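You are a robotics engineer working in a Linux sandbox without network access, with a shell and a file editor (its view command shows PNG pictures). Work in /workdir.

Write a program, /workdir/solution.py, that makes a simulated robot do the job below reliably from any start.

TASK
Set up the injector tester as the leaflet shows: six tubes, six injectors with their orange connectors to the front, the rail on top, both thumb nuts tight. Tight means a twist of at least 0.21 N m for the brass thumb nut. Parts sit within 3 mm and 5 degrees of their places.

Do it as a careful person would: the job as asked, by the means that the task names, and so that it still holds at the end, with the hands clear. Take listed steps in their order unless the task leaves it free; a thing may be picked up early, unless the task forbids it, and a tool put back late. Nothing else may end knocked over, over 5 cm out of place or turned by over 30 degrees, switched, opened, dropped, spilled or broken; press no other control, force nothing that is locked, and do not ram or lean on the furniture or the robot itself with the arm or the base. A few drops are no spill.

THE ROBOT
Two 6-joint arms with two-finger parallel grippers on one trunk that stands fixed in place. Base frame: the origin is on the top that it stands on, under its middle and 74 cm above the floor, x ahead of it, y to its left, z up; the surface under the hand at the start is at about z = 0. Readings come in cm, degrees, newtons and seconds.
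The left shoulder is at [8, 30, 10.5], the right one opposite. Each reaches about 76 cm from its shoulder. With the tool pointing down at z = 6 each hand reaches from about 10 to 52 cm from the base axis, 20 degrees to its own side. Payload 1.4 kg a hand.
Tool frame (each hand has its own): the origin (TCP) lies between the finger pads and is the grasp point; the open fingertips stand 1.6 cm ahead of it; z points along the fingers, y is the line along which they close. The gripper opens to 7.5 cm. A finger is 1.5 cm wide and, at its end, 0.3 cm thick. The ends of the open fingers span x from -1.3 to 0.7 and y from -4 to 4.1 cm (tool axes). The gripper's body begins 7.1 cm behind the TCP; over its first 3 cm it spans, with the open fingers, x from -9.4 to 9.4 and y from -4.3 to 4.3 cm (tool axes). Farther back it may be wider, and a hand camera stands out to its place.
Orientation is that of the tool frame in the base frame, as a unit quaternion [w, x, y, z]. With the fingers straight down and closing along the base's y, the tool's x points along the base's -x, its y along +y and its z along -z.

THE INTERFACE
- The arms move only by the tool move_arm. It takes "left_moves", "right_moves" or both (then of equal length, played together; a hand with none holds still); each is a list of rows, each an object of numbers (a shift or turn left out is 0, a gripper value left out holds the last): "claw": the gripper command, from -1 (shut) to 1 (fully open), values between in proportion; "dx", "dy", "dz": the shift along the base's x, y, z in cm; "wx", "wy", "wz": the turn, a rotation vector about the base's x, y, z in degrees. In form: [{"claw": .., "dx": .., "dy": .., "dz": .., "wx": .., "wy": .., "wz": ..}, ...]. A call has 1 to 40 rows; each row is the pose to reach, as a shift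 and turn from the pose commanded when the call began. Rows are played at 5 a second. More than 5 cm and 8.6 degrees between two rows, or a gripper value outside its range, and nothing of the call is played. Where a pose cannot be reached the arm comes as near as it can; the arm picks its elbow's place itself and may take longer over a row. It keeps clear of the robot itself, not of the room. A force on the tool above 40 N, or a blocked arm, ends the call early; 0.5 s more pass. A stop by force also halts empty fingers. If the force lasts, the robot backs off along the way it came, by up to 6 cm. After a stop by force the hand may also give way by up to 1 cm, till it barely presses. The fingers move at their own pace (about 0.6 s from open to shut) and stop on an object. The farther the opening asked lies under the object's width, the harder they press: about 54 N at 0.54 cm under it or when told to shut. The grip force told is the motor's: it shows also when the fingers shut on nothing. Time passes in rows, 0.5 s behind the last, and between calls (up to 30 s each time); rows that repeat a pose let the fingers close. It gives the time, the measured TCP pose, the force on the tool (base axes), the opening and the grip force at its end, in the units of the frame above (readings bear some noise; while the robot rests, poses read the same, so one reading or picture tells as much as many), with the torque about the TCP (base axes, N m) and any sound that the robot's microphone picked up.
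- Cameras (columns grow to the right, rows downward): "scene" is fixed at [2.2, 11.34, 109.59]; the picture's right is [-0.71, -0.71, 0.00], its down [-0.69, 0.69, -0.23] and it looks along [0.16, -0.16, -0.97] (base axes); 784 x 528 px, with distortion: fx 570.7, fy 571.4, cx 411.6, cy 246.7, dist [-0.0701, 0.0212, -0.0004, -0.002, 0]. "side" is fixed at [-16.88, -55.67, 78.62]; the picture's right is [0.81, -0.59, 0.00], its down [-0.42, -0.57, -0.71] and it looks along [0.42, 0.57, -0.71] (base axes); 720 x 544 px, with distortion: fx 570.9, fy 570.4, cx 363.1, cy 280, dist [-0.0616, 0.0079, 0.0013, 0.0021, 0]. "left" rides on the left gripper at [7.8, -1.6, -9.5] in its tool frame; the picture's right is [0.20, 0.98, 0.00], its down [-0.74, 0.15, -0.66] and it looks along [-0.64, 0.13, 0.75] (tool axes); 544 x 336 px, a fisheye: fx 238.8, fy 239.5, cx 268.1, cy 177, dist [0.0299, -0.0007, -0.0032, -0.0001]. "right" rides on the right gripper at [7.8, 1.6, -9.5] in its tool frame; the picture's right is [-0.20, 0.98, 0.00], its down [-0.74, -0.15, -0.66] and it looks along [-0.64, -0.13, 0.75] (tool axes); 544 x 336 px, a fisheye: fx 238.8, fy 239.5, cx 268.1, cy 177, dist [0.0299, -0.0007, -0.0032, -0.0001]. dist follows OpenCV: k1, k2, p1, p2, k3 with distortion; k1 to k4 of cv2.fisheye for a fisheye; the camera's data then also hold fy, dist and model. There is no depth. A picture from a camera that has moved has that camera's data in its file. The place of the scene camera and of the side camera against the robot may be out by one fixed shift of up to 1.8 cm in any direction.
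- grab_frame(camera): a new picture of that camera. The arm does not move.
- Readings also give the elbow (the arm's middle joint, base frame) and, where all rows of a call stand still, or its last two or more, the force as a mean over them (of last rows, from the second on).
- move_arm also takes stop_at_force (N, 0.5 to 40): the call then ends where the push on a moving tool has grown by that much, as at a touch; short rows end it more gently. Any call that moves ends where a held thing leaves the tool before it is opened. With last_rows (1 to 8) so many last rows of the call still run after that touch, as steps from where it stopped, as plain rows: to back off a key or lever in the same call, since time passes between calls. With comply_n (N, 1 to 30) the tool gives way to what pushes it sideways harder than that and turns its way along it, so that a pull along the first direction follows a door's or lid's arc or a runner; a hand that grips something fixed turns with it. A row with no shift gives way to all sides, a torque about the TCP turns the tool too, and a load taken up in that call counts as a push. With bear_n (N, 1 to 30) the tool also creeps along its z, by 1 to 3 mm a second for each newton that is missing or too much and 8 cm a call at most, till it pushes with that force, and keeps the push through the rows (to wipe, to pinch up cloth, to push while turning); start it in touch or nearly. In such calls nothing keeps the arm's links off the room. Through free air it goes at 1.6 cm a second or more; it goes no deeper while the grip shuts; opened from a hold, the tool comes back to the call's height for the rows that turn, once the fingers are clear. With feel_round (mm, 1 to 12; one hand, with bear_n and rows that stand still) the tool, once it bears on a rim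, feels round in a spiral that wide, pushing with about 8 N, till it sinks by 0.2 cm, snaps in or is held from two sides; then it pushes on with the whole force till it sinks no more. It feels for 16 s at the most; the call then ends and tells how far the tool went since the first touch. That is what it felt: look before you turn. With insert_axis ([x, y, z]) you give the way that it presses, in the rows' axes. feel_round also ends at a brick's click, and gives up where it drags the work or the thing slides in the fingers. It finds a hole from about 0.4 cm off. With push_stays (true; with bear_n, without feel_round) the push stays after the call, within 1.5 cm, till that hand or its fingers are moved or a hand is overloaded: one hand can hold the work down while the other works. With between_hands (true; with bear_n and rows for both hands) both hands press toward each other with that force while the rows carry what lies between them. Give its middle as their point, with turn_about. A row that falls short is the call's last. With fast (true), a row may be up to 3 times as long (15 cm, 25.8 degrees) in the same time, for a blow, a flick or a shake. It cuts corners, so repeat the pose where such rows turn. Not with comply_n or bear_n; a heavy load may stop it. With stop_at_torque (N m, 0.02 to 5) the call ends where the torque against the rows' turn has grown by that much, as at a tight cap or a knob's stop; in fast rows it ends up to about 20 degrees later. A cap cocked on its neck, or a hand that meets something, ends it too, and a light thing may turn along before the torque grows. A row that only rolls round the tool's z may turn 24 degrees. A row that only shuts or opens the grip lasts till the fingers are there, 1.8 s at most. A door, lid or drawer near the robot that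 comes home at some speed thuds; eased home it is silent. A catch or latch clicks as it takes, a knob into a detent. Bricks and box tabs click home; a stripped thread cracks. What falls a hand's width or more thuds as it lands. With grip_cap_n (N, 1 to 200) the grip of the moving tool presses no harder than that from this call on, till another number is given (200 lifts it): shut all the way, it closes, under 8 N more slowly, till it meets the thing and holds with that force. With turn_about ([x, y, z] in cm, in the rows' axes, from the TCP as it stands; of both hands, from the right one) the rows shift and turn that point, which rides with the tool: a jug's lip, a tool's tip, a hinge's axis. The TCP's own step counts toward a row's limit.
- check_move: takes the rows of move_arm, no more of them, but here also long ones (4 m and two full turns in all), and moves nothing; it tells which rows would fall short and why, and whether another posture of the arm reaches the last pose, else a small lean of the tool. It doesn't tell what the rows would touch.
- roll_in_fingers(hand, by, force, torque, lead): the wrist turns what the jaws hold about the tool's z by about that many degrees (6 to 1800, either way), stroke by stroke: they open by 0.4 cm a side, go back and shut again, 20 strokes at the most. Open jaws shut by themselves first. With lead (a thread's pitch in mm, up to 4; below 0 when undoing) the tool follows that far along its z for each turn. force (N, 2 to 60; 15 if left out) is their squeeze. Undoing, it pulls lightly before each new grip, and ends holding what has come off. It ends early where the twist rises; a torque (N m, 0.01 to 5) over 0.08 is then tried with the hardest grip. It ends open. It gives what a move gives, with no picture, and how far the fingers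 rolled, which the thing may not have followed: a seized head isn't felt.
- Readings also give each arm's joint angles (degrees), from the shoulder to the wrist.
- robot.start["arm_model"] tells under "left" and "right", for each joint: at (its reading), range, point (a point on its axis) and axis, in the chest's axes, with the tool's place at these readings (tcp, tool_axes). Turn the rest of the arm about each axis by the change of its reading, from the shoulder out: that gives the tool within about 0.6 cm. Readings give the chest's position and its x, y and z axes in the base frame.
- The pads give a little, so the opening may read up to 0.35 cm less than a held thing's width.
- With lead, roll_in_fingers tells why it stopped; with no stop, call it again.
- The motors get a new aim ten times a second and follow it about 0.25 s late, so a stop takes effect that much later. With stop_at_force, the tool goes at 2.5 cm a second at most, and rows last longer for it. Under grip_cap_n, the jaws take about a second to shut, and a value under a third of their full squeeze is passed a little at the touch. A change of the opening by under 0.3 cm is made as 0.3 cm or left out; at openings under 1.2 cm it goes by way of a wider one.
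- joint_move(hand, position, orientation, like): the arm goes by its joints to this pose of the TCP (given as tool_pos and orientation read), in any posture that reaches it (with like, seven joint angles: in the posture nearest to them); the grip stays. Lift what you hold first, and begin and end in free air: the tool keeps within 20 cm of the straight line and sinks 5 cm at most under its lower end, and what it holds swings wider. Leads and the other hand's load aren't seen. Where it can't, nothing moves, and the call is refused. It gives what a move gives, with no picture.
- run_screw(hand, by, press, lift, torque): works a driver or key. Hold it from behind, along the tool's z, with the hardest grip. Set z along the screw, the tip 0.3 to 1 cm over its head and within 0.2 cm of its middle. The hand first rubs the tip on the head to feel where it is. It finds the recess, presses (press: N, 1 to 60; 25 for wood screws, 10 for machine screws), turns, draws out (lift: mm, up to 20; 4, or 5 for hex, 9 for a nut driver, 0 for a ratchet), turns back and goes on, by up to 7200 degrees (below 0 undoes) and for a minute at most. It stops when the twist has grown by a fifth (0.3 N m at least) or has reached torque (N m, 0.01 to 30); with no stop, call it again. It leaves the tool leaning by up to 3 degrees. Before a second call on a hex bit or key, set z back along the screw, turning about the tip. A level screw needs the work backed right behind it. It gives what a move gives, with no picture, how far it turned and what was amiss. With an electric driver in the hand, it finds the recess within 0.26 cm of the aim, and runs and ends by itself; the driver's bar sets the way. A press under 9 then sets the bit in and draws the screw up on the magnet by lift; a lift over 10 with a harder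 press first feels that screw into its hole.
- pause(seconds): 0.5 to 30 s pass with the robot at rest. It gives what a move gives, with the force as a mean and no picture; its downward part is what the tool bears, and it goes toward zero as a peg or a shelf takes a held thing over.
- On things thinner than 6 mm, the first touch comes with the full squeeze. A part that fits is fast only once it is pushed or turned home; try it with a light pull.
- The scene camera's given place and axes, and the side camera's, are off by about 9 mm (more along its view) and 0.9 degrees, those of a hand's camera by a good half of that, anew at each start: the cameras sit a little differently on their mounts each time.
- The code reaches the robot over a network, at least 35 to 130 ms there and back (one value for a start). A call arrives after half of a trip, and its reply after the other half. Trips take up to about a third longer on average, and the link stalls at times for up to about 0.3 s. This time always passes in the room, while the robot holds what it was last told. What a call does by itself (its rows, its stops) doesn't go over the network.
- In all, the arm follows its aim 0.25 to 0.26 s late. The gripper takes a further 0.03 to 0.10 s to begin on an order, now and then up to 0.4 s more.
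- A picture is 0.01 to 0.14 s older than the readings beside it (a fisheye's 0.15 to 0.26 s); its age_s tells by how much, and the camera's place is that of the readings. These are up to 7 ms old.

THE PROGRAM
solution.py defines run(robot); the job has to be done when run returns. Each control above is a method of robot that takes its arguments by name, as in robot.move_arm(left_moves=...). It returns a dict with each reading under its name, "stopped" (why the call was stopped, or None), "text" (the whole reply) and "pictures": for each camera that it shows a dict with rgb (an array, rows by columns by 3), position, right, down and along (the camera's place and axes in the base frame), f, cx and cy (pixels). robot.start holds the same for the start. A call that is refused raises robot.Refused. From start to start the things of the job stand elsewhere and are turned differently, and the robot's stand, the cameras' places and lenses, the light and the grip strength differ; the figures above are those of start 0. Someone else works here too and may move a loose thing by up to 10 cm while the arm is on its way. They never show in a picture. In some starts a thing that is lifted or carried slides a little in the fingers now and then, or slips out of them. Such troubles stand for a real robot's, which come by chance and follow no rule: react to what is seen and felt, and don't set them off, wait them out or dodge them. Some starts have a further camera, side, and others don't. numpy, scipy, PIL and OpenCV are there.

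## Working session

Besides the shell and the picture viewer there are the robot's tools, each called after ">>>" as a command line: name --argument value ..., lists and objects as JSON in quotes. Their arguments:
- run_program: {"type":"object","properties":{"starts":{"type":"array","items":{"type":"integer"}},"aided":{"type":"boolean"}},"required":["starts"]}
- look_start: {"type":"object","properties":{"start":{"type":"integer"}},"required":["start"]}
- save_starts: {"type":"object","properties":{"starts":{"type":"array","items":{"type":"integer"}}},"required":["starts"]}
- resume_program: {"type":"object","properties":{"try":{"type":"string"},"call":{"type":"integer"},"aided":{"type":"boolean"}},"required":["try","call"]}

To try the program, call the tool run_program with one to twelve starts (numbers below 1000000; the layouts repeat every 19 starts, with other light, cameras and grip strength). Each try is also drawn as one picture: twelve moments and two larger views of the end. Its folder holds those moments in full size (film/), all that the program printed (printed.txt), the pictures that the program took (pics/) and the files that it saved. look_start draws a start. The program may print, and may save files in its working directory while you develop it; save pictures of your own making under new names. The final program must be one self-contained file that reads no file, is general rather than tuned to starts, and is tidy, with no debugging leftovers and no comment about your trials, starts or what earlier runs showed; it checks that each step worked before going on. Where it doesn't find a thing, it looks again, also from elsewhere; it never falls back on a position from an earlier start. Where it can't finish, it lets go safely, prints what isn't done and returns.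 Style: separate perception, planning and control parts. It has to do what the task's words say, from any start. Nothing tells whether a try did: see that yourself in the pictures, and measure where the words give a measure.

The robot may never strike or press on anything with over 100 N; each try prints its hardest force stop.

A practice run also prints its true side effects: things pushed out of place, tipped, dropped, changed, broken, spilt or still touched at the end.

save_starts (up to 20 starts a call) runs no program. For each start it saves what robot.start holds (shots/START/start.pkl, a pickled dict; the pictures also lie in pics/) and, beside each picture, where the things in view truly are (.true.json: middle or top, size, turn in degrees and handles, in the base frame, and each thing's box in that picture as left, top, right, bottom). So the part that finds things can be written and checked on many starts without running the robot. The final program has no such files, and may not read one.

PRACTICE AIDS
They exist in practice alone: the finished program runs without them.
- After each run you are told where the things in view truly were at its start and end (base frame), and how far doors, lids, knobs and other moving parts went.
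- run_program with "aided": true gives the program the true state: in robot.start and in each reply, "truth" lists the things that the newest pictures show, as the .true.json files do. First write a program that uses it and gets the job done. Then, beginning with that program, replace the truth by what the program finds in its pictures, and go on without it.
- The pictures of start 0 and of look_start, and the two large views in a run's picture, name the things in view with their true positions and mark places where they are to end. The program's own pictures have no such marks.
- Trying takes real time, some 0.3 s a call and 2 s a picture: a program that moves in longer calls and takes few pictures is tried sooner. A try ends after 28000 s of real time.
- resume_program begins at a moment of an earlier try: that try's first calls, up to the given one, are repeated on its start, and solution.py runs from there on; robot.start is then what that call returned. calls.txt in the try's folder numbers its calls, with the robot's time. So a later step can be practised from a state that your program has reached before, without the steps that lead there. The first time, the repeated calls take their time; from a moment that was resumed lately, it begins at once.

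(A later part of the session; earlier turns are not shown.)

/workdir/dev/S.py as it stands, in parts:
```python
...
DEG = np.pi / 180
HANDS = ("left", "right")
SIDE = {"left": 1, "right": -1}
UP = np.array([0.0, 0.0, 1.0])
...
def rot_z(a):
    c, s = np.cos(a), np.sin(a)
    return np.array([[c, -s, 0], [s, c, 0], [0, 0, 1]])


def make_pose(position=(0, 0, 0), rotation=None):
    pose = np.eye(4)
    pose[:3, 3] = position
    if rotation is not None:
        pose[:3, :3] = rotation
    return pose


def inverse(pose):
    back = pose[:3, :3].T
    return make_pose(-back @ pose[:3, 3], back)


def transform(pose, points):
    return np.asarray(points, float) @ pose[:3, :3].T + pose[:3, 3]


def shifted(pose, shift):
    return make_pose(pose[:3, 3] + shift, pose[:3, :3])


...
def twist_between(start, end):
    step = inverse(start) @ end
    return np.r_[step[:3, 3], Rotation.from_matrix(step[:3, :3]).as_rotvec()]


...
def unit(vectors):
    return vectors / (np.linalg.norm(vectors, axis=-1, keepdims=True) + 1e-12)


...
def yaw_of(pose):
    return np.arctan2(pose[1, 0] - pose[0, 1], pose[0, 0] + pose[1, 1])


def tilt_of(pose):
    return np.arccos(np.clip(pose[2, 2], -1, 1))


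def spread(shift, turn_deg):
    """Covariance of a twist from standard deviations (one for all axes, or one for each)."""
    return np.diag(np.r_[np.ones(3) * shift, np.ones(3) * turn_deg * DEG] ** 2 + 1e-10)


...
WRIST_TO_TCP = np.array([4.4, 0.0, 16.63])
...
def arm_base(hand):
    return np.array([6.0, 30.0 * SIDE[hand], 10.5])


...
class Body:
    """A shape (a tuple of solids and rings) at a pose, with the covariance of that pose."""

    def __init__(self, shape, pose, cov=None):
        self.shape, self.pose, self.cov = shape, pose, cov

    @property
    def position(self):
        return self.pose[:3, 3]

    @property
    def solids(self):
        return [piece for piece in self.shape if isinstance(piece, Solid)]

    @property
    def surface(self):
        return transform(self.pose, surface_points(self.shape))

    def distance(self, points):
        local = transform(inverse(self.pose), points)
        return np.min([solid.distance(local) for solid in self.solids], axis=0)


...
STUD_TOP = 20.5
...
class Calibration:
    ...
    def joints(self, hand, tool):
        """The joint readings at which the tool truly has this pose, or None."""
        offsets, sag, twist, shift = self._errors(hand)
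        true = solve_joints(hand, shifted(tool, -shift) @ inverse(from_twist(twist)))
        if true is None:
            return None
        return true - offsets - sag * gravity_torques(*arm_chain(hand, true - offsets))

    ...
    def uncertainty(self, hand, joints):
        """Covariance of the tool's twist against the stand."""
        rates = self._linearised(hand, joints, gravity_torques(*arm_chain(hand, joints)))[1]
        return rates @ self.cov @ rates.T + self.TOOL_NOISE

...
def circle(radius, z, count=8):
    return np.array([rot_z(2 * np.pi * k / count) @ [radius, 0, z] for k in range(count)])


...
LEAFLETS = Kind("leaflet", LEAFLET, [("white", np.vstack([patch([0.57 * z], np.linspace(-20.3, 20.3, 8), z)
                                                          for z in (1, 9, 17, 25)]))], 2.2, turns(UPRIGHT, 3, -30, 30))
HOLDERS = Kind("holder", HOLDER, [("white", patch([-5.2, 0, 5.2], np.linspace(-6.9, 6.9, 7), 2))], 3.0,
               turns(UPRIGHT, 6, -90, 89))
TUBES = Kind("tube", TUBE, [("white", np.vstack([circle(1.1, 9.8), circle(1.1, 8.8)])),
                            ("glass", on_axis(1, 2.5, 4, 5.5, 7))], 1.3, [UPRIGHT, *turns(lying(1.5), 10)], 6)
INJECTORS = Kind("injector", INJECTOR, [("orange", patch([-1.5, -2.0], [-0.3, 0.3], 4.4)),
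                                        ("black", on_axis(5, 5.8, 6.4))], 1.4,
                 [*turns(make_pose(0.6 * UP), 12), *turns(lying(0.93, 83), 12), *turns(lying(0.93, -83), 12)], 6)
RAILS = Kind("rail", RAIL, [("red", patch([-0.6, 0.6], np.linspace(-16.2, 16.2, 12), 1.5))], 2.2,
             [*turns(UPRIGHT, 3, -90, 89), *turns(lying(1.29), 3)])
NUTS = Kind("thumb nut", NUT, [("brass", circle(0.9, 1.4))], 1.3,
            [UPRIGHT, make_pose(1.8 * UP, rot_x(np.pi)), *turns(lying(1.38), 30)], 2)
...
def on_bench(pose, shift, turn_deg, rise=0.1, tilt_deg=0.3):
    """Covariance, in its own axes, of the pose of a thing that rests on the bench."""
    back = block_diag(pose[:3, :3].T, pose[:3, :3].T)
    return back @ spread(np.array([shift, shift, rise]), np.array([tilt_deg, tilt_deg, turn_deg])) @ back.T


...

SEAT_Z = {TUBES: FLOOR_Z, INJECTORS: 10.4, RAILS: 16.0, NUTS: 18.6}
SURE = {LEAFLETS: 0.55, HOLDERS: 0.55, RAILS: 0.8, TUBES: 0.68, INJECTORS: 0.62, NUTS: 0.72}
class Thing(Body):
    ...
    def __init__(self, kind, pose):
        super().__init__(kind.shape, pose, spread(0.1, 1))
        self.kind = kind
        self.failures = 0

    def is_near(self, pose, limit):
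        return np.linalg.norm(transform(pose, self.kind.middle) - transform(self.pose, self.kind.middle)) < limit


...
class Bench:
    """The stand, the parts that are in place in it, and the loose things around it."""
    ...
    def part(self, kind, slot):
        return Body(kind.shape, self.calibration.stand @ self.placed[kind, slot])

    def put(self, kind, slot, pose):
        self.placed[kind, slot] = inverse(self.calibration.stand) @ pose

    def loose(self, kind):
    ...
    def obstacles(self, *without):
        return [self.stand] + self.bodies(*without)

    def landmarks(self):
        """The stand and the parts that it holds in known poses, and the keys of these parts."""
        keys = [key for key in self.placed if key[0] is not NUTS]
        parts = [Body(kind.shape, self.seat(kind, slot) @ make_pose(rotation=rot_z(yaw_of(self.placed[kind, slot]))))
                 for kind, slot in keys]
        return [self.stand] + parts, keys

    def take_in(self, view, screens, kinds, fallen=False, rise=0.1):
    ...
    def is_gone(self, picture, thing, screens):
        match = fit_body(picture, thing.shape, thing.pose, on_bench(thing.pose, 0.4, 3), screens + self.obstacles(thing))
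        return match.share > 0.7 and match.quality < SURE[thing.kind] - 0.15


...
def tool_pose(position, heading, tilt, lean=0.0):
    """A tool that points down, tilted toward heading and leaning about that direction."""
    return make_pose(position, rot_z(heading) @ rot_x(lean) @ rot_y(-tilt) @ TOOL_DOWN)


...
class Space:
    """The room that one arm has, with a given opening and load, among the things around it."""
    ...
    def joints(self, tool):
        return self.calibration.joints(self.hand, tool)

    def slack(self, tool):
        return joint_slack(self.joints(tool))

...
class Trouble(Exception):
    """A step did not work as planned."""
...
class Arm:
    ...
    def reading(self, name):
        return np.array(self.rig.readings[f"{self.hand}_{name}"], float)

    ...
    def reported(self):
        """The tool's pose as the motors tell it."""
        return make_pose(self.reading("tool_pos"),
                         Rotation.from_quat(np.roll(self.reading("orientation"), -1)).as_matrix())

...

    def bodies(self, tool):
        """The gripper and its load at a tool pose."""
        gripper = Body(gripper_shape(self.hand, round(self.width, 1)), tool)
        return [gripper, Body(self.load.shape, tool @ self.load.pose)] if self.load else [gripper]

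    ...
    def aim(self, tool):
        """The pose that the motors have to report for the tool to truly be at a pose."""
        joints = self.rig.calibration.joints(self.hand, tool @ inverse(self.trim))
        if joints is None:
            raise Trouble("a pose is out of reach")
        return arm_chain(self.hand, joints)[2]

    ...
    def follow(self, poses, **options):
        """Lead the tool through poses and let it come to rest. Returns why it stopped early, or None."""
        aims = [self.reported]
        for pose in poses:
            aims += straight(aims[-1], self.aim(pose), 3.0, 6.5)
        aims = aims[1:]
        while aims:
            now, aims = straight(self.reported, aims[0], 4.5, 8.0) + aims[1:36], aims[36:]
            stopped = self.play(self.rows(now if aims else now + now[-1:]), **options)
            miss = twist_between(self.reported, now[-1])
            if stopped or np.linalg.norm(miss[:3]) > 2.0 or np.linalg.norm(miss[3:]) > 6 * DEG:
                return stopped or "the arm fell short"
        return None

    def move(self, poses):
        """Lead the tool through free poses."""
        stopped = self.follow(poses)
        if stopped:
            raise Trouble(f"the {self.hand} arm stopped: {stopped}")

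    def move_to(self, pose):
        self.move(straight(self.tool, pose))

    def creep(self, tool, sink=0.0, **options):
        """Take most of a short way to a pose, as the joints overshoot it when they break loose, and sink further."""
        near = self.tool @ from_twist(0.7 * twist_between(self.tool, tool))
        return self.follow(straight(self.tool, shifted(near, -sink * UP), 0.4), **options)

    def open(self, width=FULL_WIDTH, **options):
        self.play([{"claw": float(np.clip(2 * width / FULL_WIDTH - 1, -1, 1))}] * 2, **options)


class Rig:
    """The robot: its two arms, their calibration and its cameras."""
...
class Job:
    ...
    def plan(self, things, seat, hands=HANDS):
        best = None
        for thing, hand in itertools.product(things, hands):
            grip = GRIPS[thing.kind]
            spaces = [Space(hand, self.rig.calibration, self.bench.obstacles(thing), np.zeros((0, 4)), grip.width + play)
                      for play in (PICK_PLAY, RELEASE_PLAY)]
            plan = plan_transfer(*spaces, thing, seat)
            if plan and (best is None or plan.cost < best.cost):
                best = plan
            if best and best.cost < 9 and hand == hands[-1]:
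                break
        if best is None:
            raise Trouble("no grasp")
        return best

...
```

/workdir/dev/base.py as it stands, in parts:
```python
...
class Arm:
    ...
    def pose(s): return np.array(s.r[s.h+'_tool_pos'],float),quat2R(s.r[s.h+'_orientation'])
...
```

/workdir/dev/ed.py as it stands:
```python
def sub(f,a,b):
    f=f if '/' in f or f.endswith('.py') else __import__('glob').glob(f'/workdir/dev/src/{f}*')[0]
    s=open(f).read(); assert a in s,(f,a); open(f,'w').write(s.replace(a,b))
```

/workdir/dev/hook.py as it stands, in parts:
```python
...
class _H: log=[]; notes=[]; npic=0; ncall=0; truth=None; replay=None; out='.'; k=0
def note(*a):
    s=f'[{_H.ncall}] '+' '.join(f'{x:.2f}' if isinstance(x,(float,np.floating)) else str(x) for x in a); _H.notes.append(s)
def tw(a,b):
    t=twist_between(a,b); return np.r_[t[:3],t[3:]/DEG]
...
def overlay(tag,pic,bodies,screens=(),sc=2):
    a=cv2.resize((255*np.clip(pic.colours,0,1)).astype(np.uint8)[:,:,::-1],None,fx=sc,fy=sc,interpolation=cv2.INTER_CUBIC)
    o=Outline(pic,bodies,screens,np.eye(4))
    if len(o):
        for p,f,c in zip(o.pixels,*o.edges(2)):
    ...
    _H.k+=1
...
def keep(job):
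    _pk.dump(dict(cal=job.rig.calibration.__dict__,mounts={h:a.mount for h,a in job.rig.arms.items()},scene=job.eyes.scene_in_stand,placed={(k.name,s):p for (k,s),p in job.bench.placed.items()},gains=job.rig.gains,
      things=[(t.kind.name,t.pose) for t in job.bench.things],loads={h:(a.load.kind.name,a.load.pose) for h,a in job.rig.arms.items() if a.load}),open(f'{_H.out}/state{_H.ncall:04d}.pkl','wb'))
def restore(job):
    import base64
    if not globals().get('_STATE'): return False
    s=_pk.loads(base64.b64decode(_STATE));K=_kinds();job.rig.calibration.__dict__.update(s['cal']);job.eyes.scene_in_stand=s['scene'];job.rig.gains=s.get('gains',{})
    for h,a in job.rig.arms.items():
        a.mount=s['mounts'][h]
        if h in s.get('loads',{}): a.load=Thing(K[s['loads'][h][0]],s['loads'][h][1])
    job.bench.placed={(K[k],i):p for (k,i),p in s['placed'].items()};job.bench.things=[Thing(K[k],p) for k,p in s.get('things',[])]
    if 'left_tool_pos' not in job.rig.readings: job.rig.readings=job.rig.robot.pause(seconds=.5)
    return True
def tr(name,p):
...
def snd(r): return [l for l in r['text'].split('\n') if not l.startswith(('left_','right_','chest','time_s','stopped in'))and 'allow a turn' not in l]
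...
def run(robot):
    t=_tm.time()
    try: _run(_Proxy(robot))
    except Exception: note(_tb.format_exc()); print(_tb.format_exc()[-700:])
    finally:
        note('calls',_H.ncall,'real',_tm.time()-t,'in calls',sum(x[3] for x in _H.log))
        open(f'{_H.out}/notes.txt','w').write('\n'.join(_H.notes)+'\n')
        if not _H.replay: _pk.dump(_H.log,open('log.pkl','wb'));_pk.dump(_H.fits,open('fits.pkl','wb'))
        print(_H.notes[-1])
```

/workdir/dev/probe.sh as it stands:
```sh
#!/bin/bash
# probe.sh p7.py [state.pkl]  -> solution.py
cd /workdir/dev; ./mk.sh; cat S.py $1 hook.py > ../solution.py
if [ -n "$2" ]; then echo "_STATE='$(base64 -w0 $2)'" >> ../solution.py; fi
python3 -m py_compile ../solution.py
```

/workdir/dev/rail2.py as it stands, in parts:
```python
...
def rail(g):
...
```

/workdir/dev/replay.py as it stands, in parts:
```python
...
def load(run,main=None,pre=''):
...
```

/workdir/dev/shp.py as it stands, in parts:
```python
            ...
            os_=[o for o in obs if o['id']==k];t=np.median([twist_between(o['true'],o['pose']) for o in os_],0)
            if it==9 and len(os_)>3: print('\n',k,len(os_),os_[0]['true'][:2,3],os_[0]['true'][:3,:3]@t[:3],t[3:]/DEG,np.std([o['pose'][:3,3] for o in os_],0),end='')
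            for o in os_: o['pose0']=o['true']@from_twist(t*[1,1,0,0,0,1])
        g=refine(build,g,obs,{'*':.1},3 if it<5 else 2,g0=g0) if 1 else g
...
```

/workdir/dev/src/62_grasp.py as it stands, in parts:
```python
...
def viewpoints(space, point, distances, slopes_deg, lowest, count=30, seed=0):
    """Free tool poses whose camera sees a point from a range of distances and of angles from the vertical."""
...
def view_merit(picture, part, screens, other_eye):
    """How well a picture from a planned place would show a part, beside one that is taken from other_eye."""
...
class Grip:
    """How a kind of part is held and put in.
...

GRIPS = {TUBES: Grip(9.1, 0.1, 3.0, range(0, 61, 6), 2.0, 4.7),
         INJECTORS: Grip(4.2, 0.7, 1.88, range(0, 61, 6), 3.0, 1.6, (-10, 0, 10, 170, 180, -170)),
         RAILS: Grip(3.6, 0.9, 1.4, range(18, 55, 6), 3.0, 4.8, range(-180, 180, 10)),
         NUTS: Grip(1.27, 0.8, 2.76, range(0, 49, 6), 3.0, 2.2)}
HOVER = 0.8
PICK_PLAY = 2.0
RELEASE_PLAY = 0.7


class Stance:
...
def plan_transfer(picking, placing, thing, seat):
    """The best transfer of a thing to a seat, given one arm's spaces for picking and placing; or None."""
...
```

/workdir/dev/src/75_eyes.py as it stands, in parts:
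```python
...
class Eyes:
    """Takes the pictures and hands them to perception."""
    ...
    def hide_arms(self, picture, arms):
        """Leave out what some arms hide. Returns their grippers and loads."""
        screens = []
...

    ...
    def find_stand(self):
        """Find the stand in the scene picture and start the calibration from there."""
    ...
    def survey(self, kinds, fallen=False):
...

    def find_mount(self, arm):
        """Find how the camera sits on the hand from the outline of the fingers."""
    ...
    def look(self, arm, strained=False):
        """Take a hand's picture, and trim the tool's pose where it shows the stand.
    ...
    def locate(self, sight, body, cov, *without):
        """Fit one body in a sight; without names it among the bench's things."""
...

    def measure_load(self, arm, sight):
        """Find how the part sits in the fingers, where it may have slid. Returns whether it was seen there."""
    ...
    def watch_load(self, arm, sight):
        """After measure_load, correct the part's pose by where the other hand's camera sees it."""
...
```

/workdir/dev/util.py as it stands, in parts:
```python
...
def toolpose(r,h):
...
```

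```bash
cd /workdir/runs; cat $(ls -d * | tail -1)/notes.txt | grep -v " look " | cut -c1-190 > /tmp/n.txt; head -7 /tmp/n.txt; echo ...; tail -64 /tmp/n.txt
```

```text
[5] first -29.10 [-5.  -1.1  6. ] [-0.08 -0.07  0.03] 2.69 52.6 []
[9] nut 0.97 19.30 ([31.5, -20.2, 20.2], -42.0, 0, [19.3, 21.2])
[11] stroke0 -30.00 [-0.6 -1.8  0.6] [ 0.   -0.07 -0.02] 2.75 9.3 []
[15] nut 0.95 19.27 ([31.5, -20.2, 20.2], -140.0, 0, [19.2, 21.1])
[17] stroke1 -29.90 [-0.8 -1.2 -0.4] [-0.04  0.03  0.05] 2.79 11.9 []
[21] nut 0.91 19.23 ([31.5, -20.2, 20.2], 118.0, 0, [19.2, 21.1])
[23] stroke2 -29.70 [-1.3 -1.6 -0.3] [0.03 0.05 0.03] 2.75 7.7 []
...
[131] stroke20 -29.10 [-1.7 -1.5  0.1] [-0.05 -0.01  0.1 ] 2.79 11.3 []
[135] nut 0.73 18.57 ([31.5, -20.2, 19.5], 30.0, 0, [18.6, 20.5])
[137] stroke21 -29.70 [ 0.7 -1.5  0.2] [0.02 0.02 0.12] 2.75 8.8 []
[141] nut 0.78 18.54 ([31.5, -20.2, 19.5], -69.0, 0, [18.5, 20.4])
[143] stroke22 11.20 [-0.6  0.  -0.1] [ 0.   -0.06  0.  ] 2.72 8.6 []
[143] stopped in row 11 (right hand): the torque grew by the amount asked; the commanded pose is now the measured one
[147] nut 0.68 18.51 ([31.5, -20.2, 19.5], -122.0, 0, [18.5, 20.4])
[147] free 49.20 [1.4 0.7 2.5] [ 0.01 -0.01 -0.05] 4.22 0.1 []
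[148] cap8 49.70 [-1.8 -0.8 -0.4] [ 0.04 -0.09 -0.02] 2.75 7.7 []
[149]    t 42.60 [ 3.4 -0.4  1.7] [-0.01  0.02  0.06] 2.75 5.3 []
[150]    t 34.90 [-0.5 -1.6  0.6] [ 0.   -0.11  0.15] 2.75 6.3 []
[151]    t 26.90 [ 0.4 -1.3  0.3] [-0.06 -0.04  0.09] 2.79 8.6 []
[152]    t 18.70 [1.8 0.4 2.3] [-0.06 -0.01  0.12] 2.79 8.3 []
[153]    t 10.40 [-0.4 -0.8  0.9] [ 0.02 -0.1   0.08] 2.75 5.9 []
[157] nut 0.67 18.51 ([31.5, -20.2, 19.5], -127.0, 0, [18.5, 20.4])
[157] free 48.90 [-0.3  0.1  1. ] [-0.01  0.04 -0.03] 4.15 0.0 []
[158] cap12 49.30 [-2.1  1.1  0.1] [ 0.02 -0.01 -0.02] 2.79 7.6 []
[159]    t 42.20 [3.5 0.  1.6] [0.05 0.14 0.05] 2.75 13.5 []
[160]    t 34.60 [3.6 0.  1.8] [0.06 0.08 0.16] 2.72 12.9 []
[161]    t 27.20 [1.7 0.1 1.5] [-0.06  0.05  0.17] 2.72 12.6 []
[162]    t 19.30 [ 0.4 -0.3  0.1] [-0.06 -0.1   0.17] 2.72 12.4 []
[163]    t 11.00 [2.7 0.4 1. ] [-0.11  0.05  0.18] 2.75 13.1 []
[167] nut 0.72 18.52 ([31.5, -20.2, 19.4], -150.0, 0, [18.5, 20.4])
[167] free 49.50 [-0.9  0.6 -0.6] [ 0.01 -0.01 -0.03] 4.25 0.0 []
[168] cap16 49.60 [1.4 0.6 1.3] [ 0.05  0.15 -0.03] 2.75 14.2 []
[169]    t 43.50 [ 1.4 -0.1 -0.4] [-0.01 -0.05  0.13] 2.72 13.0 []
[170]    t 35.00 [-0.2 -1.  -0.7] [-0.07 -0.03  0.19] 2.75 13.4 []
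[171]    t 27.00 [ 1.7 -0.3  2.8] [-0.06  0.    0.16] 2.75 14.6 []
[172]    t 18.80 [ 1.1 -0.6  0.3] [-0.02 -0.04  0.17] 2.75 15.1 []
[173]    t 10.60 [ 2.1 -0.6  2.5] [-0.04  0.07  0.09] 2.75 13.4 []
[177] nut 0.68 18.53 ([31.5, -20.2, 19.4], -159.0, 0, [18.5, 20.4])
[177] free 49.50 [-1.6  0.4 -1.9] [-0.01 -0.04 -0.04] 4.25 0.1 []
[178] cap22 49.70 [ 1.1 -0.3  0.7] [-0.02  0.01 -0.02] 2.75 19.4 []
[179]    t 42.40 [-1.6 -0.8 -0.1] [ 0.07 -0.01  0.13] 2.75 18.4 []
[180]    t 35.10 [2.5 0.2 0.7] [-0.05 -0.06  0.09] 2.72 20.3 []
[181]    t 27.70 [3.  0.  0.4] [-0.12  0.02  0.24] 2.69 20.2 []
[182]    t 19.40 [ 1.3 -1.9 -0.1] [-0.03 -0.07  0.25] 2.72 20.6 []
[183]    t 11.30 [-0.9 -1.   0.3] [-0.1  -0.04  0.23] 2.75 22.2 []
[187] nut 0.70 18.51 ([31.5, -20.2, 19.4], -174.0, 0, [18.5, 20.4])
[187] free 49.30 [-1.9 -0.1 -1.1] [ 0.   -0.03 -0.01] 4.25 0.1 []
[188] cap30 49.60 [-3.1  0.   0.2] [-0.15 -0.24 -0.02] 2.69 31.4 []
[189]    t 43.70 [ 1.9 -1.2  2.8] [-0.09 -0.1   0.26] 2.69 31.4 []
[190]    t 35.50 [ 2.4 -0.9  2.4] [-0.03  0.    0.29] 2.72 31.4 []
[191]    t 27.40 [ 0.7 -1.6 -0.6] [-0.04 -0.07  0.28] 2.72 32.5 []
[192]    t 19.30 [ 0.2 -1.4  1. ] [ 0.09 -0.06  0.19] 2.75 33.5 []
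[193]    t 10.80 [ 0.9 -0.4  0.1] [-0.16 -0.14  0.07] 2.69 30.7 []
[197] nut 0.68 18.50 ([31.5, -20.2, 19.4], 172.0, 0, [18.5, 20.4])
[197] free 49.40 [-2.2  0.5 -1.9] [ 0.   -0.02 -0.04] 4.22 0.1 []
[198] cap40 49.50 [-2.8  0.2  0. ] [-0.02 -0.21 -0.04] 2.75 35.1 []
[199]    t 42.90 [ 3.4 -0.6  1.3] [-0.01  0.    0.12] 2.72 34.3 []
[200]    t 35.70 [ 1.6 -0.3  3. ] [-0.08 -0.07  0.23] 2.69 33.3 []
[201]    t 27.70 [-1.3 -2.3  0.3] [ 0.03 -0.18  0.27] 2.69 33.5 []
[202]    t 19.70 [ 1.4 -0.5  0.3] [-0.19 -0.06  0.24] 2.69 33.6 []
[203]    t 11.90 [ 1.1 -0.6  1.4] [-0.21  0.03  0.32] 2.69 33.4 []
[207] nut 0.67 18.50 ([31.5, -20.2, 19.4], 150.0, 0, [18.5, 20.4])
[207] free 49.30 [-2.8  1.2 -3.2] [-0.04 -0.02 -0.07] 4.18 0.0 []
[208] cap200 49.50 [-2.4  1.7 -0.4] [-0.1  -0.31 -0.04] 2.69 53.0 []
[209]    t 43.90 [ 1.6 -0.3  2. ] [-0.05 -0.14  0.19] 2.69 52.1 []
[210]    t 35.90 [3.6 0.  2.6] [0.12 0.01 0.29] 2.69 52.2 []
[211]    t 28.60 [ 1.  -0.8  0.6] [-0.13 -0.12  0.36] 2.69 53.2 []
[212]    t 20.70 [ 1.3 -0.6 -0.5] [-0.13  0.01  0.49] 2.69 53.1 []
[213]    t 12.30 [ 0.4 -1.6  0.1] [-0.17 -0.09  0.42] 2.72 52.7 []
[215] nut 0.74 18.49 ([31.5, -20.2, 19.4], 126.0, 0, [18.5, 20.4])
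[216] calls 216 real 495.70 in calls 471.79
```

```bash
cd /workdir/dev
cat > t3.py <<'E'
from util import *
L=pickle.load(open('../runs/014_start10/log.pkl','rb'))
for i,l in enumerate(L):
    if l[0]=='grab_frame' and i>105: print(i,[(t['foot_top_z'],t['yaw']) for t in l[2]['truth'] if 'rail' in t['name'] or ('nut' in t['name'] and t['centre'][2]>5)],end='; ')
print([k for k in L[150][2] if 'right' in k])
for run in ('014_start10','008_start10','008_start12','006_start1','006_start7','003_start0','003_start19','003_start38'):
    L=pickle.load(open(f'../runs/{run}/log.pkl','rb'));D=[]
    for n,kw,r,dt in L[:110 if '014' in run else 180]:
        for h in HANDS:
            if n=='move_arm' and h+'_moves' in kw:
                T=toolpose(r,h);tq=np.array(r[h+'_wrist_torque']);D.append([*r[h+'_wrist_force'],*(tq@T[:3,:3]),tq@T[:3,:3]@unit(WRIST_TO_TCP),tq@T[:3,:3]@unit(WRIST_TO_TCP+7.4*UP),tq@T[:3,:3]@[.5,0,.866]])
    print(run,np.std(D,0))
E
python3 t3.py
```

```text
111 [([16.0, 20.1], -90.0), ([18.7, 20.6], 69.0)]; 117 [([16.0, 20.1], -90.0), ([18.7, 20.6], -32.0)]; 123 [([16.0, 20.1], -90.0), ([18.6, 20.5], -134.0)]; 129 [([16.0, 20.1], -90.0), ([18.6, 20.5], 129.0)]; 135 [([15.9, 20.6], -90.0), ([18.6, 20.5], 30.0)]; 141 [([15.8, 21.0], -90.0), ([18.5, 20.4], -69.0)]; 147 [([15.8, 21.3], -90.0), ([18.5, 20.4], -122.0)]; 157 [([15.8, 21.3], -90.0), ([18.5, 20.4], -127.0)]; 167 [([15.8, 21.3], -90.0), ([18.5, 20.4], -150.0)]; 177 [([15.8, 21.3], -90.0), ([18.5, 20.4], -159.0)]; 187 [([15.8, 21.4], -90.0), ([18.5, 20.4], -174.0)]; 197 [([15.8, 21.5], -90.0), ([18.5, 20.4], 172.0)]; 207 [([15.8, 21.5], -90.0), ([18.5, 20.4], 150.0)]; 215 [([15.7, 21.6], -90.0), ([18.5, 20.4], 126.0)]; ['right_tool_pos', 'right_orientation', 'right_wrist_force', 'right_wrist_torque',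 'right_gripper_width', 'right_grasp_force', 'right_joint angles', 'right_elbow', "right joints allow a turn about the tool's z of"]
014_start10 [1.615 1.157 2.128 0.044 0.038 0.036 0.038 0.037 0.04 ]
008_start10 [1.86  2.426 2.99  0.046 0.071 0.038 0.034 0.035 0.032]
008_start12 [1.934 1.466 2.872 0.043 0.036 0.025 0.025 0.025 0.028]
006_start1 [2.154 1.749 1.749 0.031 0.036 0.034 0.032 0.033 0.031]
006_start7 [1.84  1.409 1.197 0.03  0.031 0.031 0.032 0.032 0.033]Traceback (most recent call last):
  File "/workdir/dev/t3.py", line 8, in <module>
    for n,kw,r,dt in L[:110 if '014' in run else 180]:
        ^^^^^^^^^
ValueError: too many values to unpack (expected 4)
```

```bash
cd /workdir/dev; cp -r src src_v1; python3 - <<'E'
from ed import sub
sub('57','NUTS: 18.6}','NUTS: 19.3}\nRAIL_TOP = 18.58')
s=open('src/62_grasp.py').read()
a=s.index('GRIPS = ');b=s.index('HOVER =')
s=s[:a]+'''GRIPS = {TUBES: Grip(9.1, 0.1, 3.0, range(0, 61, 6), 2.0, 4.7),
         INJECTORS: Grip(4.2, 0.7, 1.88, range(0, 61, 6), 3.0, 1.6, (-10, 0, 10, 170, 180, -170)),
         RAILS: Grip(3.5, 0.9, 1.4, range(18, 55, 6), 3.0, 4.6, range(-180, 180, 10)),
         NUTS: Grip(1.39, 0.7, 2.78, range(0, 49, 6), 3.0, 1.3)}
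'''+s[b:]
s=s.replace('RELEASE_PLAY = 0.7\n','RELEASE_PLAY = 0.7\nSWING_PLAY = 1.6\n')
s=s.rstrip()+'''


class Stroke:
    """How one hand turns a nut: tilted, and clockwise about the stud through some headings.

    The wrist cannot point the tool straight down as high as the nuts sit, so it cannot simply roll.
    """

    def __init__(self, hand, tilt, headings):
        self.hand, self.tilt, self.headings = hand, tilt, headings
        self.angle = headings[0] - headings[-1]
        self.merit = self.angle - 1.2 * tilt

    def tools(self, nut):
        """The tool's poses from the stroke's start to its end."""
        return [nut @ GRIPS[NUTS].tool(heading, self.tilt) for heading in self.headings]


def plan_strokes(space, highest, lowest):
    """The free strokes of one arm for a nut on its way between two poses."""
    for tilt in DEG * np.arange(24, 49, 6):
        def is_free(heading):
            tools = [nut @ GRIPS[NUTS].tool(heading, tilt) for nut in (highest, lowest)]
            return all(space.slack(tool) > 4 and space.gap(tool) > 0.1 and space.gap(shifted(tool, 0.8 * UP)) > 0.8
                       for tool in tools)

        for free, run in itertools.groupby(DEG * np.arange(176, -180, -4), is_free):
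            headings = np.array(list(run))
            if free and len(headings) > 8:
                yield Stroke(space.hand, tilt, headings)


'''
open('src/62_grasp.py','w').write(s)
s=open('src/75_eyes.py').read()
s=s.rstrip()+'''

    def check_part(self, sight, kind, slot):
        """Look for a part at its seat. Returns the match, and whether it shows the part in place."""
        expected = self.bench.part(kind, slot)
        turn = 4 if kind is INJECTORS else 0.01
        match = self.locate(sight, expected, spread(0.07, np.array([0.7, 0.7, turn])), (kind, slot))
        loose = self.locate(sight, expected, spread(np.array([0.2, 0.2, 0.6]), np.array([3, 3, 3 * turn])), (kind, slot))
        if loose.quality > match.quality + 0.08:
            match = loose
        miss = twist_between(expected.pose, match.pose)
        note('check', kind.name, slot, match.quality, match.count, 'LOOSE' if match is loose else '', tw(expected.pose, match.pose), tr(kind.name, transform(match.pose, kind.middle)))  #D
        return match, bool(match.quality > 0.5 and np.linalg.norm(miss[:3]) < 0.27 and np.linalg.norm(miss[3:]) < 3.5 * DEG)


'''
open('src/75_eyes.py','w').write(s)
sub('70','''    def bodies(self, tool):''','''    @property
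    def twist(self):
        """Torque about the vertical on the tool, from the part of it that the big joints' friction leaves alone."""
        line = self.reported[:3, :3] @ WRIST_TO_TCP
        return float(self.reading("wrist_torque") @ line / line[2])

    def bodies(self, tool):''')
sub('57','''        keys = [key for key in self.placed if key[0] is not NUTS]
        parts = [Body(kind.shape, self.seat(kind, slot) @ make_pose(rotation=rot_z(yaw_of(self.placed[kind, slot]))))
                 for kind, slot in keys]
        return [self.stand] + parts, keys
''','''        keys = [key for key in self.placed if key[0] is not NUTS]
        return [self.stand] + [self.part(*key) for key in keys], keys
''')
sub('57','''    def put(self, kind, slot, pose):
        self.placed[kind, slot] = inverse(self.calibration.stand) @ pose
''','''    def put(self, kind, slot, rise=0.0):
        self.placed[kind, slot] = shifted(inverse(self.calibration.stand) @ self.seat(kind, slot), rise * UP)
''')
E
cat > src/80_job.py <<'E'
# ======================================================================================
# Control: carrying parts
# ======================================================================================

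CRUISE = 11.5


def park_pose(hand):
    heading = 105 * DEG * SIDE[hand]
    return tool_pose(arm_base(hand) + rot_z(heading) @ [24, 0, 14.5], heading, 26 * DEG)


class Carrier:
    """Leads the arms about the bench, picks parts up and puts them down."""

    def __init__(self, rig, bench, eyes):
        self.rig, self.bench, self.eyes = rig, bench, eyes

    def try_travel(self, arm, pose):
        """Go to a pose if there is a free way."""
        way = self.rig.space(arm, self.bench.obstacles(), load=arm.load).way(arm.tool, pose, CRUISE)
        if way:
            arm.move(way)
            arm.trim = np.eye(4)
        return way is not None

    def travel(self, arm, pose):
        if not self.try_travel(arm, pose):
            raise Trouble(f"there is no free way for the {arm.hand} arm")

    def park(self, arm):
        if np.linalg.norm(arm.tool[:3, 3] - park_pose(arm.hand)[:3, 3]) > 5:
            self.travel(arm, park_pose(arm.hand))

    def sight_thing(self, arm, thing, shift):
        """Bring a loose thing's pose up to date from the hand's camera."""
        sight = self.eyes.look(arm)
        turn = 0.01 if thing.kind in (TUBES, NUTS) and tilt_of(thing.pose) < 0.3 else 120 * shift / thing.kind.size
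        match = self.eyes.locate(sight, thing, on_bench(thing.pose, shift, turn), thing)
        note('pick', thing.kind.name, match.quality, match.count, tw(thing.pose, match.pose))  #D
        overlay('pick', sight.picture, [Body(thing.shape, match.pose), *self.bench.obstacles(thing)], sight.screens)  #D
        if match.quality < 0.5:
            raise Trouble(f"the {thing.kind.name} is not where it was")
        thing.pose = match.pose
        return sight

    def pick(self, plan):
        arm, thing, grip = self.rig.arms[plan.hand], plan.thing, GRIPS[plan.thing.kind]
        hold = inverse(thing.pose) @ plan.pick.tool
        back = plan.pick.away[:3, 3] - plan.pick.tool[:3, 3]
        self.park(self.rig.other(arm))
        self.travel(arm, plan.pick.away)
        arm.open(grip.width + PICK_PLAY)
        sight = self.sight_thing(arm, thing, 0.5)
        for other in self.bench.things:
            if (other is not thing and other.kind in (TUBES, NUTS) and other.is_near(thing.pose, 16)
                    and self.bench.is_gone(sight.picture, other, sight.screens)):
                raise Trouble(f"a {other.kind.name} has been moved")
        if np.linalg.norm((thing.pose @ hold)[:3, 3] + back - arm.tool[:3, 3]) > 0.6:
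            arm.move_to(shifted(thing.pose @ hold, 0.9 * back))
        arm.move_to(thing.pose @ hold)
        for _ in range(2):
            self.sight_thing(arm, thing, 0.25)
            if np.linalg.norm((thing.pose @ hold)[:3, 3] - arm.tool[:3, 3]) < 0.15:
                break
            arm.settle(thing.pose @ hold, 0.12)
        in_hand = inverse(arm.tool) @ thing.pose
        arm.open(0)
        note('gripped', arm.width, arm.force, arm.reading('grasp_force'))  #D
        if not -0.4 < arm.width - grip.width < 0.2:
            arm.open(grip.width + PICK_PLAY)
            arm.move_to(shifted(arm.tool, back))
            raise Trouble(f"the fingers missed the {thing.kind.name}")
        self.bench.things.remove(thing)
        arm.load, thing.pose, thing.width = thing, in_hand, arm.width
        arm.move_to(shifted(arm.tool, grip.lift * UP))
        self.sight_load(arm)

    def sight_load(self, arm, watched=False, strained=False):
        """Bring the held part's pose up to date; if watched, also from the other hand's camera."""
        sight = self.eyes.look(arm, strained)
        if not (arm.holds and self.eyes.measure_load(arm, sight)):
            raise Trouble(f"the {arm.load.kind.name} is not in the fingers as it should be")
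        if watched:
            self.eyes.watch_load(arm, sight)
        return sight

    def post_watcher(self, arm):
        """Bring the other hand's camera to where it sees this hand's part from another side, if it can."""
        watcher, (gripper, part) = self.rig.other(arm), arm.bodies(arm.tool)
        watcher.open()
        space = self.rig.space(watcher, self.bench.obstacles() + arm.bodies(shifted(arm.tool, -5 * UP)))
        picture = self.rig.picture(watcher.hand)

        def merit(tool):
            picture.pose, picture.open[:] = tool @ watcher.mount, 1
            self.eyes.hide_arms(picture, [arm])
            return view_merit(picture, part, [gripper, *watcher.bodies(tool)], (arm.tool @ arm.mount)[:3, 3])

        poses = sorted(viewpoints(space, part.position, (20, 40), (45, 90), 6, 60), key=merit, reverse=True)
        note('watcher', len(poses), poses and (merit(poses[0]), (poses[0] @ watcher.mount)[:3, 3] - part.position))  #D
        return any(merit(pose) > 0 and self.try_travel(watcher, pose) for pose in poses[:3])

    def align(self, arm, find_goal, height, watched):
        """Bring the held part straight above its goal. Returns the goal as last seen."""
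        turn = (0.3 if arm.load.kind is RAILS else 1.2) * DEG
        for _ in range(4):
            goal = find_goal(self.sight_load(arm, watched))
            miss = twist_between(shifted(goal, height * UP), arm.tool @ arm.load.pose)
            note('align', tw(shifted(goal, height * UP), arm.tool @ arm.load.pose), tr(arm.load.kind.name, arm.tool[:3, 3]))  #D
            if np.linalg.norm(miss[:2]) < 0.12 and abs(miss[2]) < 0.5 and np.linalg.norm(miss[3:]) < 1.5 * turn:
                break
            arm.settle(shifted(goal, height * UP) @ inverse(arm.load.pose), 0.1, turn)
        return goal

    def lower(self, arm, goal, entry, push):
        """Lower the held part, in short steps where it enters and where it comes home, until it bears push."""
        least, stalls = np.inf, 0
        for _ in range(30):
            height = (arm.tool @ arm.load.pose)[2, 3] - goal[2, 3]
            if height < -0.05 or stalls > 4:
                break
            step = 0.9 if 1.5 < height < entry - 0.5 else min(0.35, height + 0.2)
            stopped = arm.creep(shifted(goal, height * UP) @ inverse(arm.load.pose), step, stop_at_force=22)
            sunk = height - (arm.tool @ arm.load.pose)[2, 3] + goal[2, 3]
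            note('  down', tw(goal, arm.tool @ arm.load.pose), arm.force, stopped or '')  #D
            stalls = stalls + 1 if sunk < 0.5 * step else 0
            if not stalls:
                least = min(least, arm.force[2])
            if not arm.holds or (stalls and stopped) or arm.force[2] > min(least + push + 6 * (not stalls), 28):
                break

    def insert(self, arm, find_goal, entry):
        """Bring the held part to its goal, into which it enters from entry above. It is still held afterwards."""
        kind, watched = arm.load.kind, False
        self.travel(arm, shifted(find_goal(None), (entry + HOVER + 0.5) * UP) @ inverse(arm.load.pose))
        for attempt, aside in enumerate([0 * UP, 0 * UP, *circle(0.15, 0, 4)]):
            if not watched and attempt == (kind is not RAILS):
                watched = self.post_watcher(arm)
            goal = shifted(self.align(arm, find_goal, entry + HOVER, watched), aside)
            self.lower(arm, goal, entry, min(9 + 3 * attempt, 16))
            self.sight_load(arm, watched, strained=True)
            note('lowered', attempt, tw(goal, arm.tool @ arm.load.pose), tr(kind.name, arm.tool[:3, 3]))  #D
            if (arm.tool @ arm.load.pose)[2, 3] - goal[2, 3] < 0.45:
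                return
            arm.move_to(shifted(arm.tool, (goal[2, 3] + entry + HOVER + 0.6 - (arm.tool @ arm.load.pose)[2, 3]) * UP))
        raise Trouble(f"the {kind.name} does not go in")

    def release(self, arm, back):
        """Let go of the part and draw the fingers back."""
        arm.open(arm.load.width + 0.1 + RELEASE_PLAY)
        arm.load = None
        arm.move_to(shifted(arm.tool, back))


# ======================================================================================
# Control: turning the nuts
# ======================================================================================

PITCH = 0.125
TIGHT = 0.21
SNUG = 0.15
FIRM = 0.36


class NutTurner:
    """Turns the nut on one stud, stroke by stroke."""

    def __init__(self, carrier, slot):
        self.carrier, self.bench, self.eyes, self.slot = carrier, carrier.bench, carrier.eyes, slot
        rig, top = carrier.rig, self.bench.seat(NUTS, slot)
        self.width = GRIPS[NUTS].width + SWING_PLAY
        spaces = [Space(hand, rig.calibration, self.bench.obstacles((NUTS, slot)), np.zeros((0, 4)), self.width)
                  for hand in HANDS]
        strokes = [stroke for space in spaces
                   for stroke in plan_strokes(space, top, shifted(top, (RAIL_TOP - top[2, 3]) * UP))]
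        if not strokes:
            raise Trouble("no hand can turn the nut")
        self.stroke = max(strokes, key=lambda stroke: stroke.merit)
        self.arm = rig.arms[self.stroke.hand]
        note('stroke', slot, self.stroke.hand, self.stroke.tilt / DEG, self.stroke.headings[[0, -1]] / DEG)  #D

    @property
    def tools(self):
        return self.stroke.tools(self.bench.part(NUTS, self.slot).pose)

    @property
    def index(self):
        """Which of the stroke's poses the tool is nearest to."""
        return int(np.argmax([tool[:3, 1] @ self.arm.tool[:3, 1] for tool in self.tools]))

    @property
    def gap(self):
        return self.bench.part(NUTS, self.slot).position[2] - RAIL_TOP

    def swing_to(self, index):
        """Lead the open fingers round the nut."""
        steps = np.linspace(self.index, index, int(abs(index - self.index) / 1.5) + 2)
        self.arm.move([self.tools[k] for k in steps[1:].round().astype(int)])

    def measure(self):
        """Find how high the nut sits."""
        sight, nut = self.eyes.look(self.arm), self.bench.part(NUTS, self.slot)
        match = self.eyes.locate(sight, nut, spread(np.array([0.02, 0.02, 0.2]), 0.2), (NUTS, self.slot))
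        note('nut', match.quality, match.pose[2, 3], tr(' nut', nut.position), tr('rail', nut.position))  #D
        if match.quality < 0.45:
            overlay('nut', sight.picture, self.bench.obstacles(), sight.screens)  #D
            raise Trouble("the nut is not on its stud")
        self.bench.put(NUTS, self.slot, max(match.pose[2, 3], RAIL_TOP) - SEAT_Z[NUTS])

    def arrive(self):
        middle = self.tools[len(self.tools) // 2]
        self.carrier.park(self.carrier.rig.other(self.arm))
        self.carrier.travel(self.arm, shifted(middle, 3 * UP))
        self.arm.open(self.width)
        self.measure()
        self.arm.move_to(self.tools[len(self.tools) // 2])

    def leave(self):
        self.swing_to(len(self.tools) // 2)
        self.measure()
        self.arm.move_to(shifted(self.arm.tool, 3 * UP))

    def grip(self, look=False):
        """Take the nut at the start of the stroke."""
        self.swing_to(0)
        if look:
            self.measure()
        self.arm.settle(self.tools[0], 0.18)
        self.arm.open(0)
        if not -0.4 < self.arm.width - GRIPS[NUTS].width < 0.2:
            self.arm.open(self.width)
            raise Trouble("the fingers missed the nut")

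    def run_down(self):
        """Turn the nut down until it nearly touches the rail."""
        lead, press = PITCH * self.stroke.angle / (2 * np.pi), 0.1
        while (count := min(5, int((self.gap - 0.08) / lead))) > 0:
            before = self.gap
            for _ in range(count):
                self.grip()
                sink = (press if before > 0.55 else lead / 2) * UP
                stopped = self.arm.follow([shifted(tool, -sink) for tool in self.tools[2::2]], stop_at_torque=0.3)
                note('turn', self.arm.twist, self.arm.force, stopped or '')  #D
                self.arm.open(self.width)
                if stopped:
                    break
            self.measure()
            if before - self.gap < 0.3 * count * lead:
                press += 0.1
                if press > 0.55:
                    raise Trouble("the nut does not run down its thread")

    def idle_twist(self):
        """What the joints' friction adds to the twist, felt on a part of the stroke with open fingers."""
        twists = []
        for tool in self.tools[self.index + 2::2][:5]:
            self.arm.move([tool])
            twists.append(self.arm.twist)
        return np.mean(twists[1:])

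    def tighten(self, wanted):
        """Turn the nut in short steps until it resists with the wanted twist. Returns the twist that it took."""
        idle, best = self.idle_twist(), 0.0
        for _ in range(12):
            self.grip()
            twists, index = [0.0], 0
            while index < len(self.tools) - 1 and min(twists[-2:]) < wanted:
                goal = min(index + (1 if twists[-1] > 0.7 * wanted else 3), len(self.tools) - 1)
                self.arm.move(self.tools[index + 1:goal + 1])
                twists, index = twists + [self.arm.twist - idle], goal
            self.arm.open(self.width)
            reached = np.minimum(twists[1:], twists[:-1]).max()
            note('twists', idle, np.array(twists), tr(' nut', self.arm.tool[:3, 3]))  #D
            if reached >= wanted or TIGHT + 0.05 < reached < best + 0.02:
                return max(best, reached)
            best = max(best, reached)
        raise Trouble("the nut does not get tight")


# ======================================================================================
# Control: the job
# ======================================================================================

KINDS = (LEAFLETS, HOLDERS, RAILS, TUBES, INJECTORS, NUTS)
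PLACES = [*[(kind, slot) for kind in (TUBES, INJECTORS) for slot in (0, 5, 1, 4, 2, 3)],
          (RAILS, 0), (NUTS, 0), (NUTS, 1)]
TIGHTENING = [(1, SNUG), (0, FIRM), (1, FIRM)]


class Job:
    """The steps of the job in their order, and what is done when one of them fails."""

    def __init__(self, robot):
        self.rig = Rig(robot)
        self.bench = Bench(self.rig.calibration)
        self.eyes = Eyes(self.rig, self.bench)
        self.carrier = Carrier(self.rig, self.bench, self.eyes)
        self.twists = {}

    def prepare(self):
        for arm in self.rig.arms.values():
            any(self.eyes.find_mount(arm) for _ in range(3))
            arm.move(self.rig.space(arm, []).way(arm.tool, park_pose(arm.hand), STUD_TOP + 3))
        self.eyes.find_stand()
        self.eyes.survey(KINDS)
        for arm in reversed(self.rig.arms.values()):
            self.calibrate(arm)
            self.carrier.park(arm)
        self.eyes.survey(KINDS)

    def calibrate(self, arm):
        """Look at the stand from several places, each time from where the arm is least well known."""
        calibration = self.rig.calibration
        for seed in range(6):
            space = self.rig.space(arm, self.bench.obstacles())
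            point = transform(calibration.stand, [0, (0, 5, -5)[seed % 3], 3])
            poses = viewpoints(space, point, (20, 36), (20, 65), CRUISE + 2, seed=seed)
            if seed == 0:
                poses.sort(key=space.slack)
            else:
                poses.sort(key=lambda pose: np.linalg.slogdet(calibration.uncertainty(arm.hand, space.joints(pose)))[1])
            if any(self.carrier.try_travel(arm, pose) for pose in poses[:-4:-1]):
                self.eyes.look(arm)

    def plan(self, things, seat):
        best = None
        for thing, hand in itertools.product(things, HANDS):
            grip = GRIPS[thing.kind]
            spaces = [Space(hand, self.rig.calibration, self.bench.obstacles(thing), np.zeros((0, 4)), grip.width + play)
                      for play in (PICK_PLAY, RELEASE_PLAY)]
            plan = plan_transfer(*spaces, thing, seat)
            if plan and (best is None or plan.cost < best.cost):
                best = plan
            if best and best.cost < 9 and hand == HANDS[-1]:
                break
        if best is None:
            raise Trouble("no grasp")
        return best

    def install(self, kind, slot):
        """Take a loose part of a kind and put it in its place."""
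        seat = self.bench.seat(kind, slot)
        order = (lambda t: np.linalg.norm(t.position - seat[:3, 3])) if kind is NUTS else (lambda t: t.position[0])
        plan = self.plan(sorted(self.bench.loose(kind), key=order), seat)
        note('== PLAN', kind.name, slot, plan.hand, plan.cost, plan.thing.position, plan.pick.tool[:3, 2], plan.place.tool[:3, 2])  #D
        arm, turn = self.rig.arms[plan.hand], inverse(seat) @ plan.goal

        def find_goal(sight):
            goal = self.bench.seat(kind, slot) @ turn
            if sight and kind is INJECTORS:
                match = self.eyes.locate(sight, self.bench.part(TUBES, slot),
                                         spread(0.04, np.array([0.6, 0.6, 0.01])), (TUBES, slot))
                if match.quality > 0.6:
                    goal[:2, 3] = transform(match.pose, 10 * UP)[:2]
            return goal

        self.carrier.pick(plan)
        self.carrier.insert(arm, find_goal, GRIPS[kind].entry)
        self.carrier.release(arm, plan.place.away[:3, 3] - plan.place.tool[:3, 3])
        sight = self.eyes.look(arm)
        self.bench.put(kind, slot)
        match, seated = self.eyes.check_part(sight, kind, slot)
        overlay('placed', sight.picture, self.bench.obstacles(), sight.screens)  #D
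        if not seated:
            note('NOT SEATED')  #D

    def turn_nut(self, slot, twist):
        turner = NutTurner(self.carrier, slot)
        turner.arrive()
        turner.run_down()
        reached = turner.tighten(twist) if twist else 0.0
        turner.leave()
        self.twists[slot] = max(twist, reached)

    def next_step(self):
        """The first step that is not done yet, or None."""
        for kind, slot in PLACES:
            if (kind, slot) not in self.bench.placed:
                return functools.partial(self.install, kind, slot)
            if kind is NUTS and slot not in self.twists:
                return functools.partial(self.turn_nut, slot, 0.0)
        for slot, twist in TIGHTENING:
            if self.twists[slot] < twist:
                return functools.partial(self.turn_nut, slot, twist)
        return None

    def recover(self):
        for arm in self.rig.arms.values():
            if arm.load and not arm.holds:
                arm.load = None
            assert not arm.load
        for arm in self.rig.arms.values():
            self.carrier.park(arm)
        self.eyes.survey(KINDS, fallen=True)

    def work(self):
        if not restore(self):  #D
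            self.prepare()
        troubles = 0
        while (step := self.next_step()) and troubles < 4:
            keep(self)  #D
            try:
                step()
            except Trouble as trouble:
                note('TROUBLE', trouble, snd(self.rig.readings))  #D
                troubles += 1
                self.recover()
        for arm in self.rig.arms.values():
            self.carrier.park(arm)


def run(robot):
    Job(robot).work()
E
python3 - <<'E'
from ed import sub
sub('70','''    @property
    def force(self):''','''    @property
    def holds(self):
        """Whether the fingers still have their load between them."""
        return self.load is not None and self.width > 0.5

    @property
    def force(self):''')
sub('70','''    def open(self''','''    def settle(self, tool, shift, turn=1.5 * DEG):
        """Creep toward a near pose until the tool is within a shift and a turn of it; its height matters less."""
        for _ in range(4):
            miss = (tool[:3, 3] - self.tool[:3, 3]) * [1, 1, 0.6]
            if np.linalg.norm(miss) < shift and np.linalg.norm(twist_between(self.tool, tool)[3:]) < turn:
                break
            stopped = self.creep(tool)
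            if stopped:
                raise Trouble(f"the {self.hand} arm stopped: {stopped}")

    def open(self''')
sub('70','self.aim(pose), 3.0, 6.5)','self.aim(pose), 3.0, 8.2)')
sub('57','        self.failures = 0\n','        self.width = None\n')
sub('hook.py','gains=job.rig.gains,','gains=job.rig.gains,twists=job.twists,')
sub('hook.py',"job.rig.gains=s.get('gains',{})","job.rig.gains=s.get('gains',{});job.twists=s.get('twists',{})")
sub('hook.py',"        print(_H.notes[-1])","        print('\\n'.join(n[:110] for n in _H.notes if 'TROUBLE' in n or 'NOT SEATED' in n)[-500:],_H.notes[-1])")
E
: > p0.py; ./probe.sh p0.py
```

```text
(no output)
```

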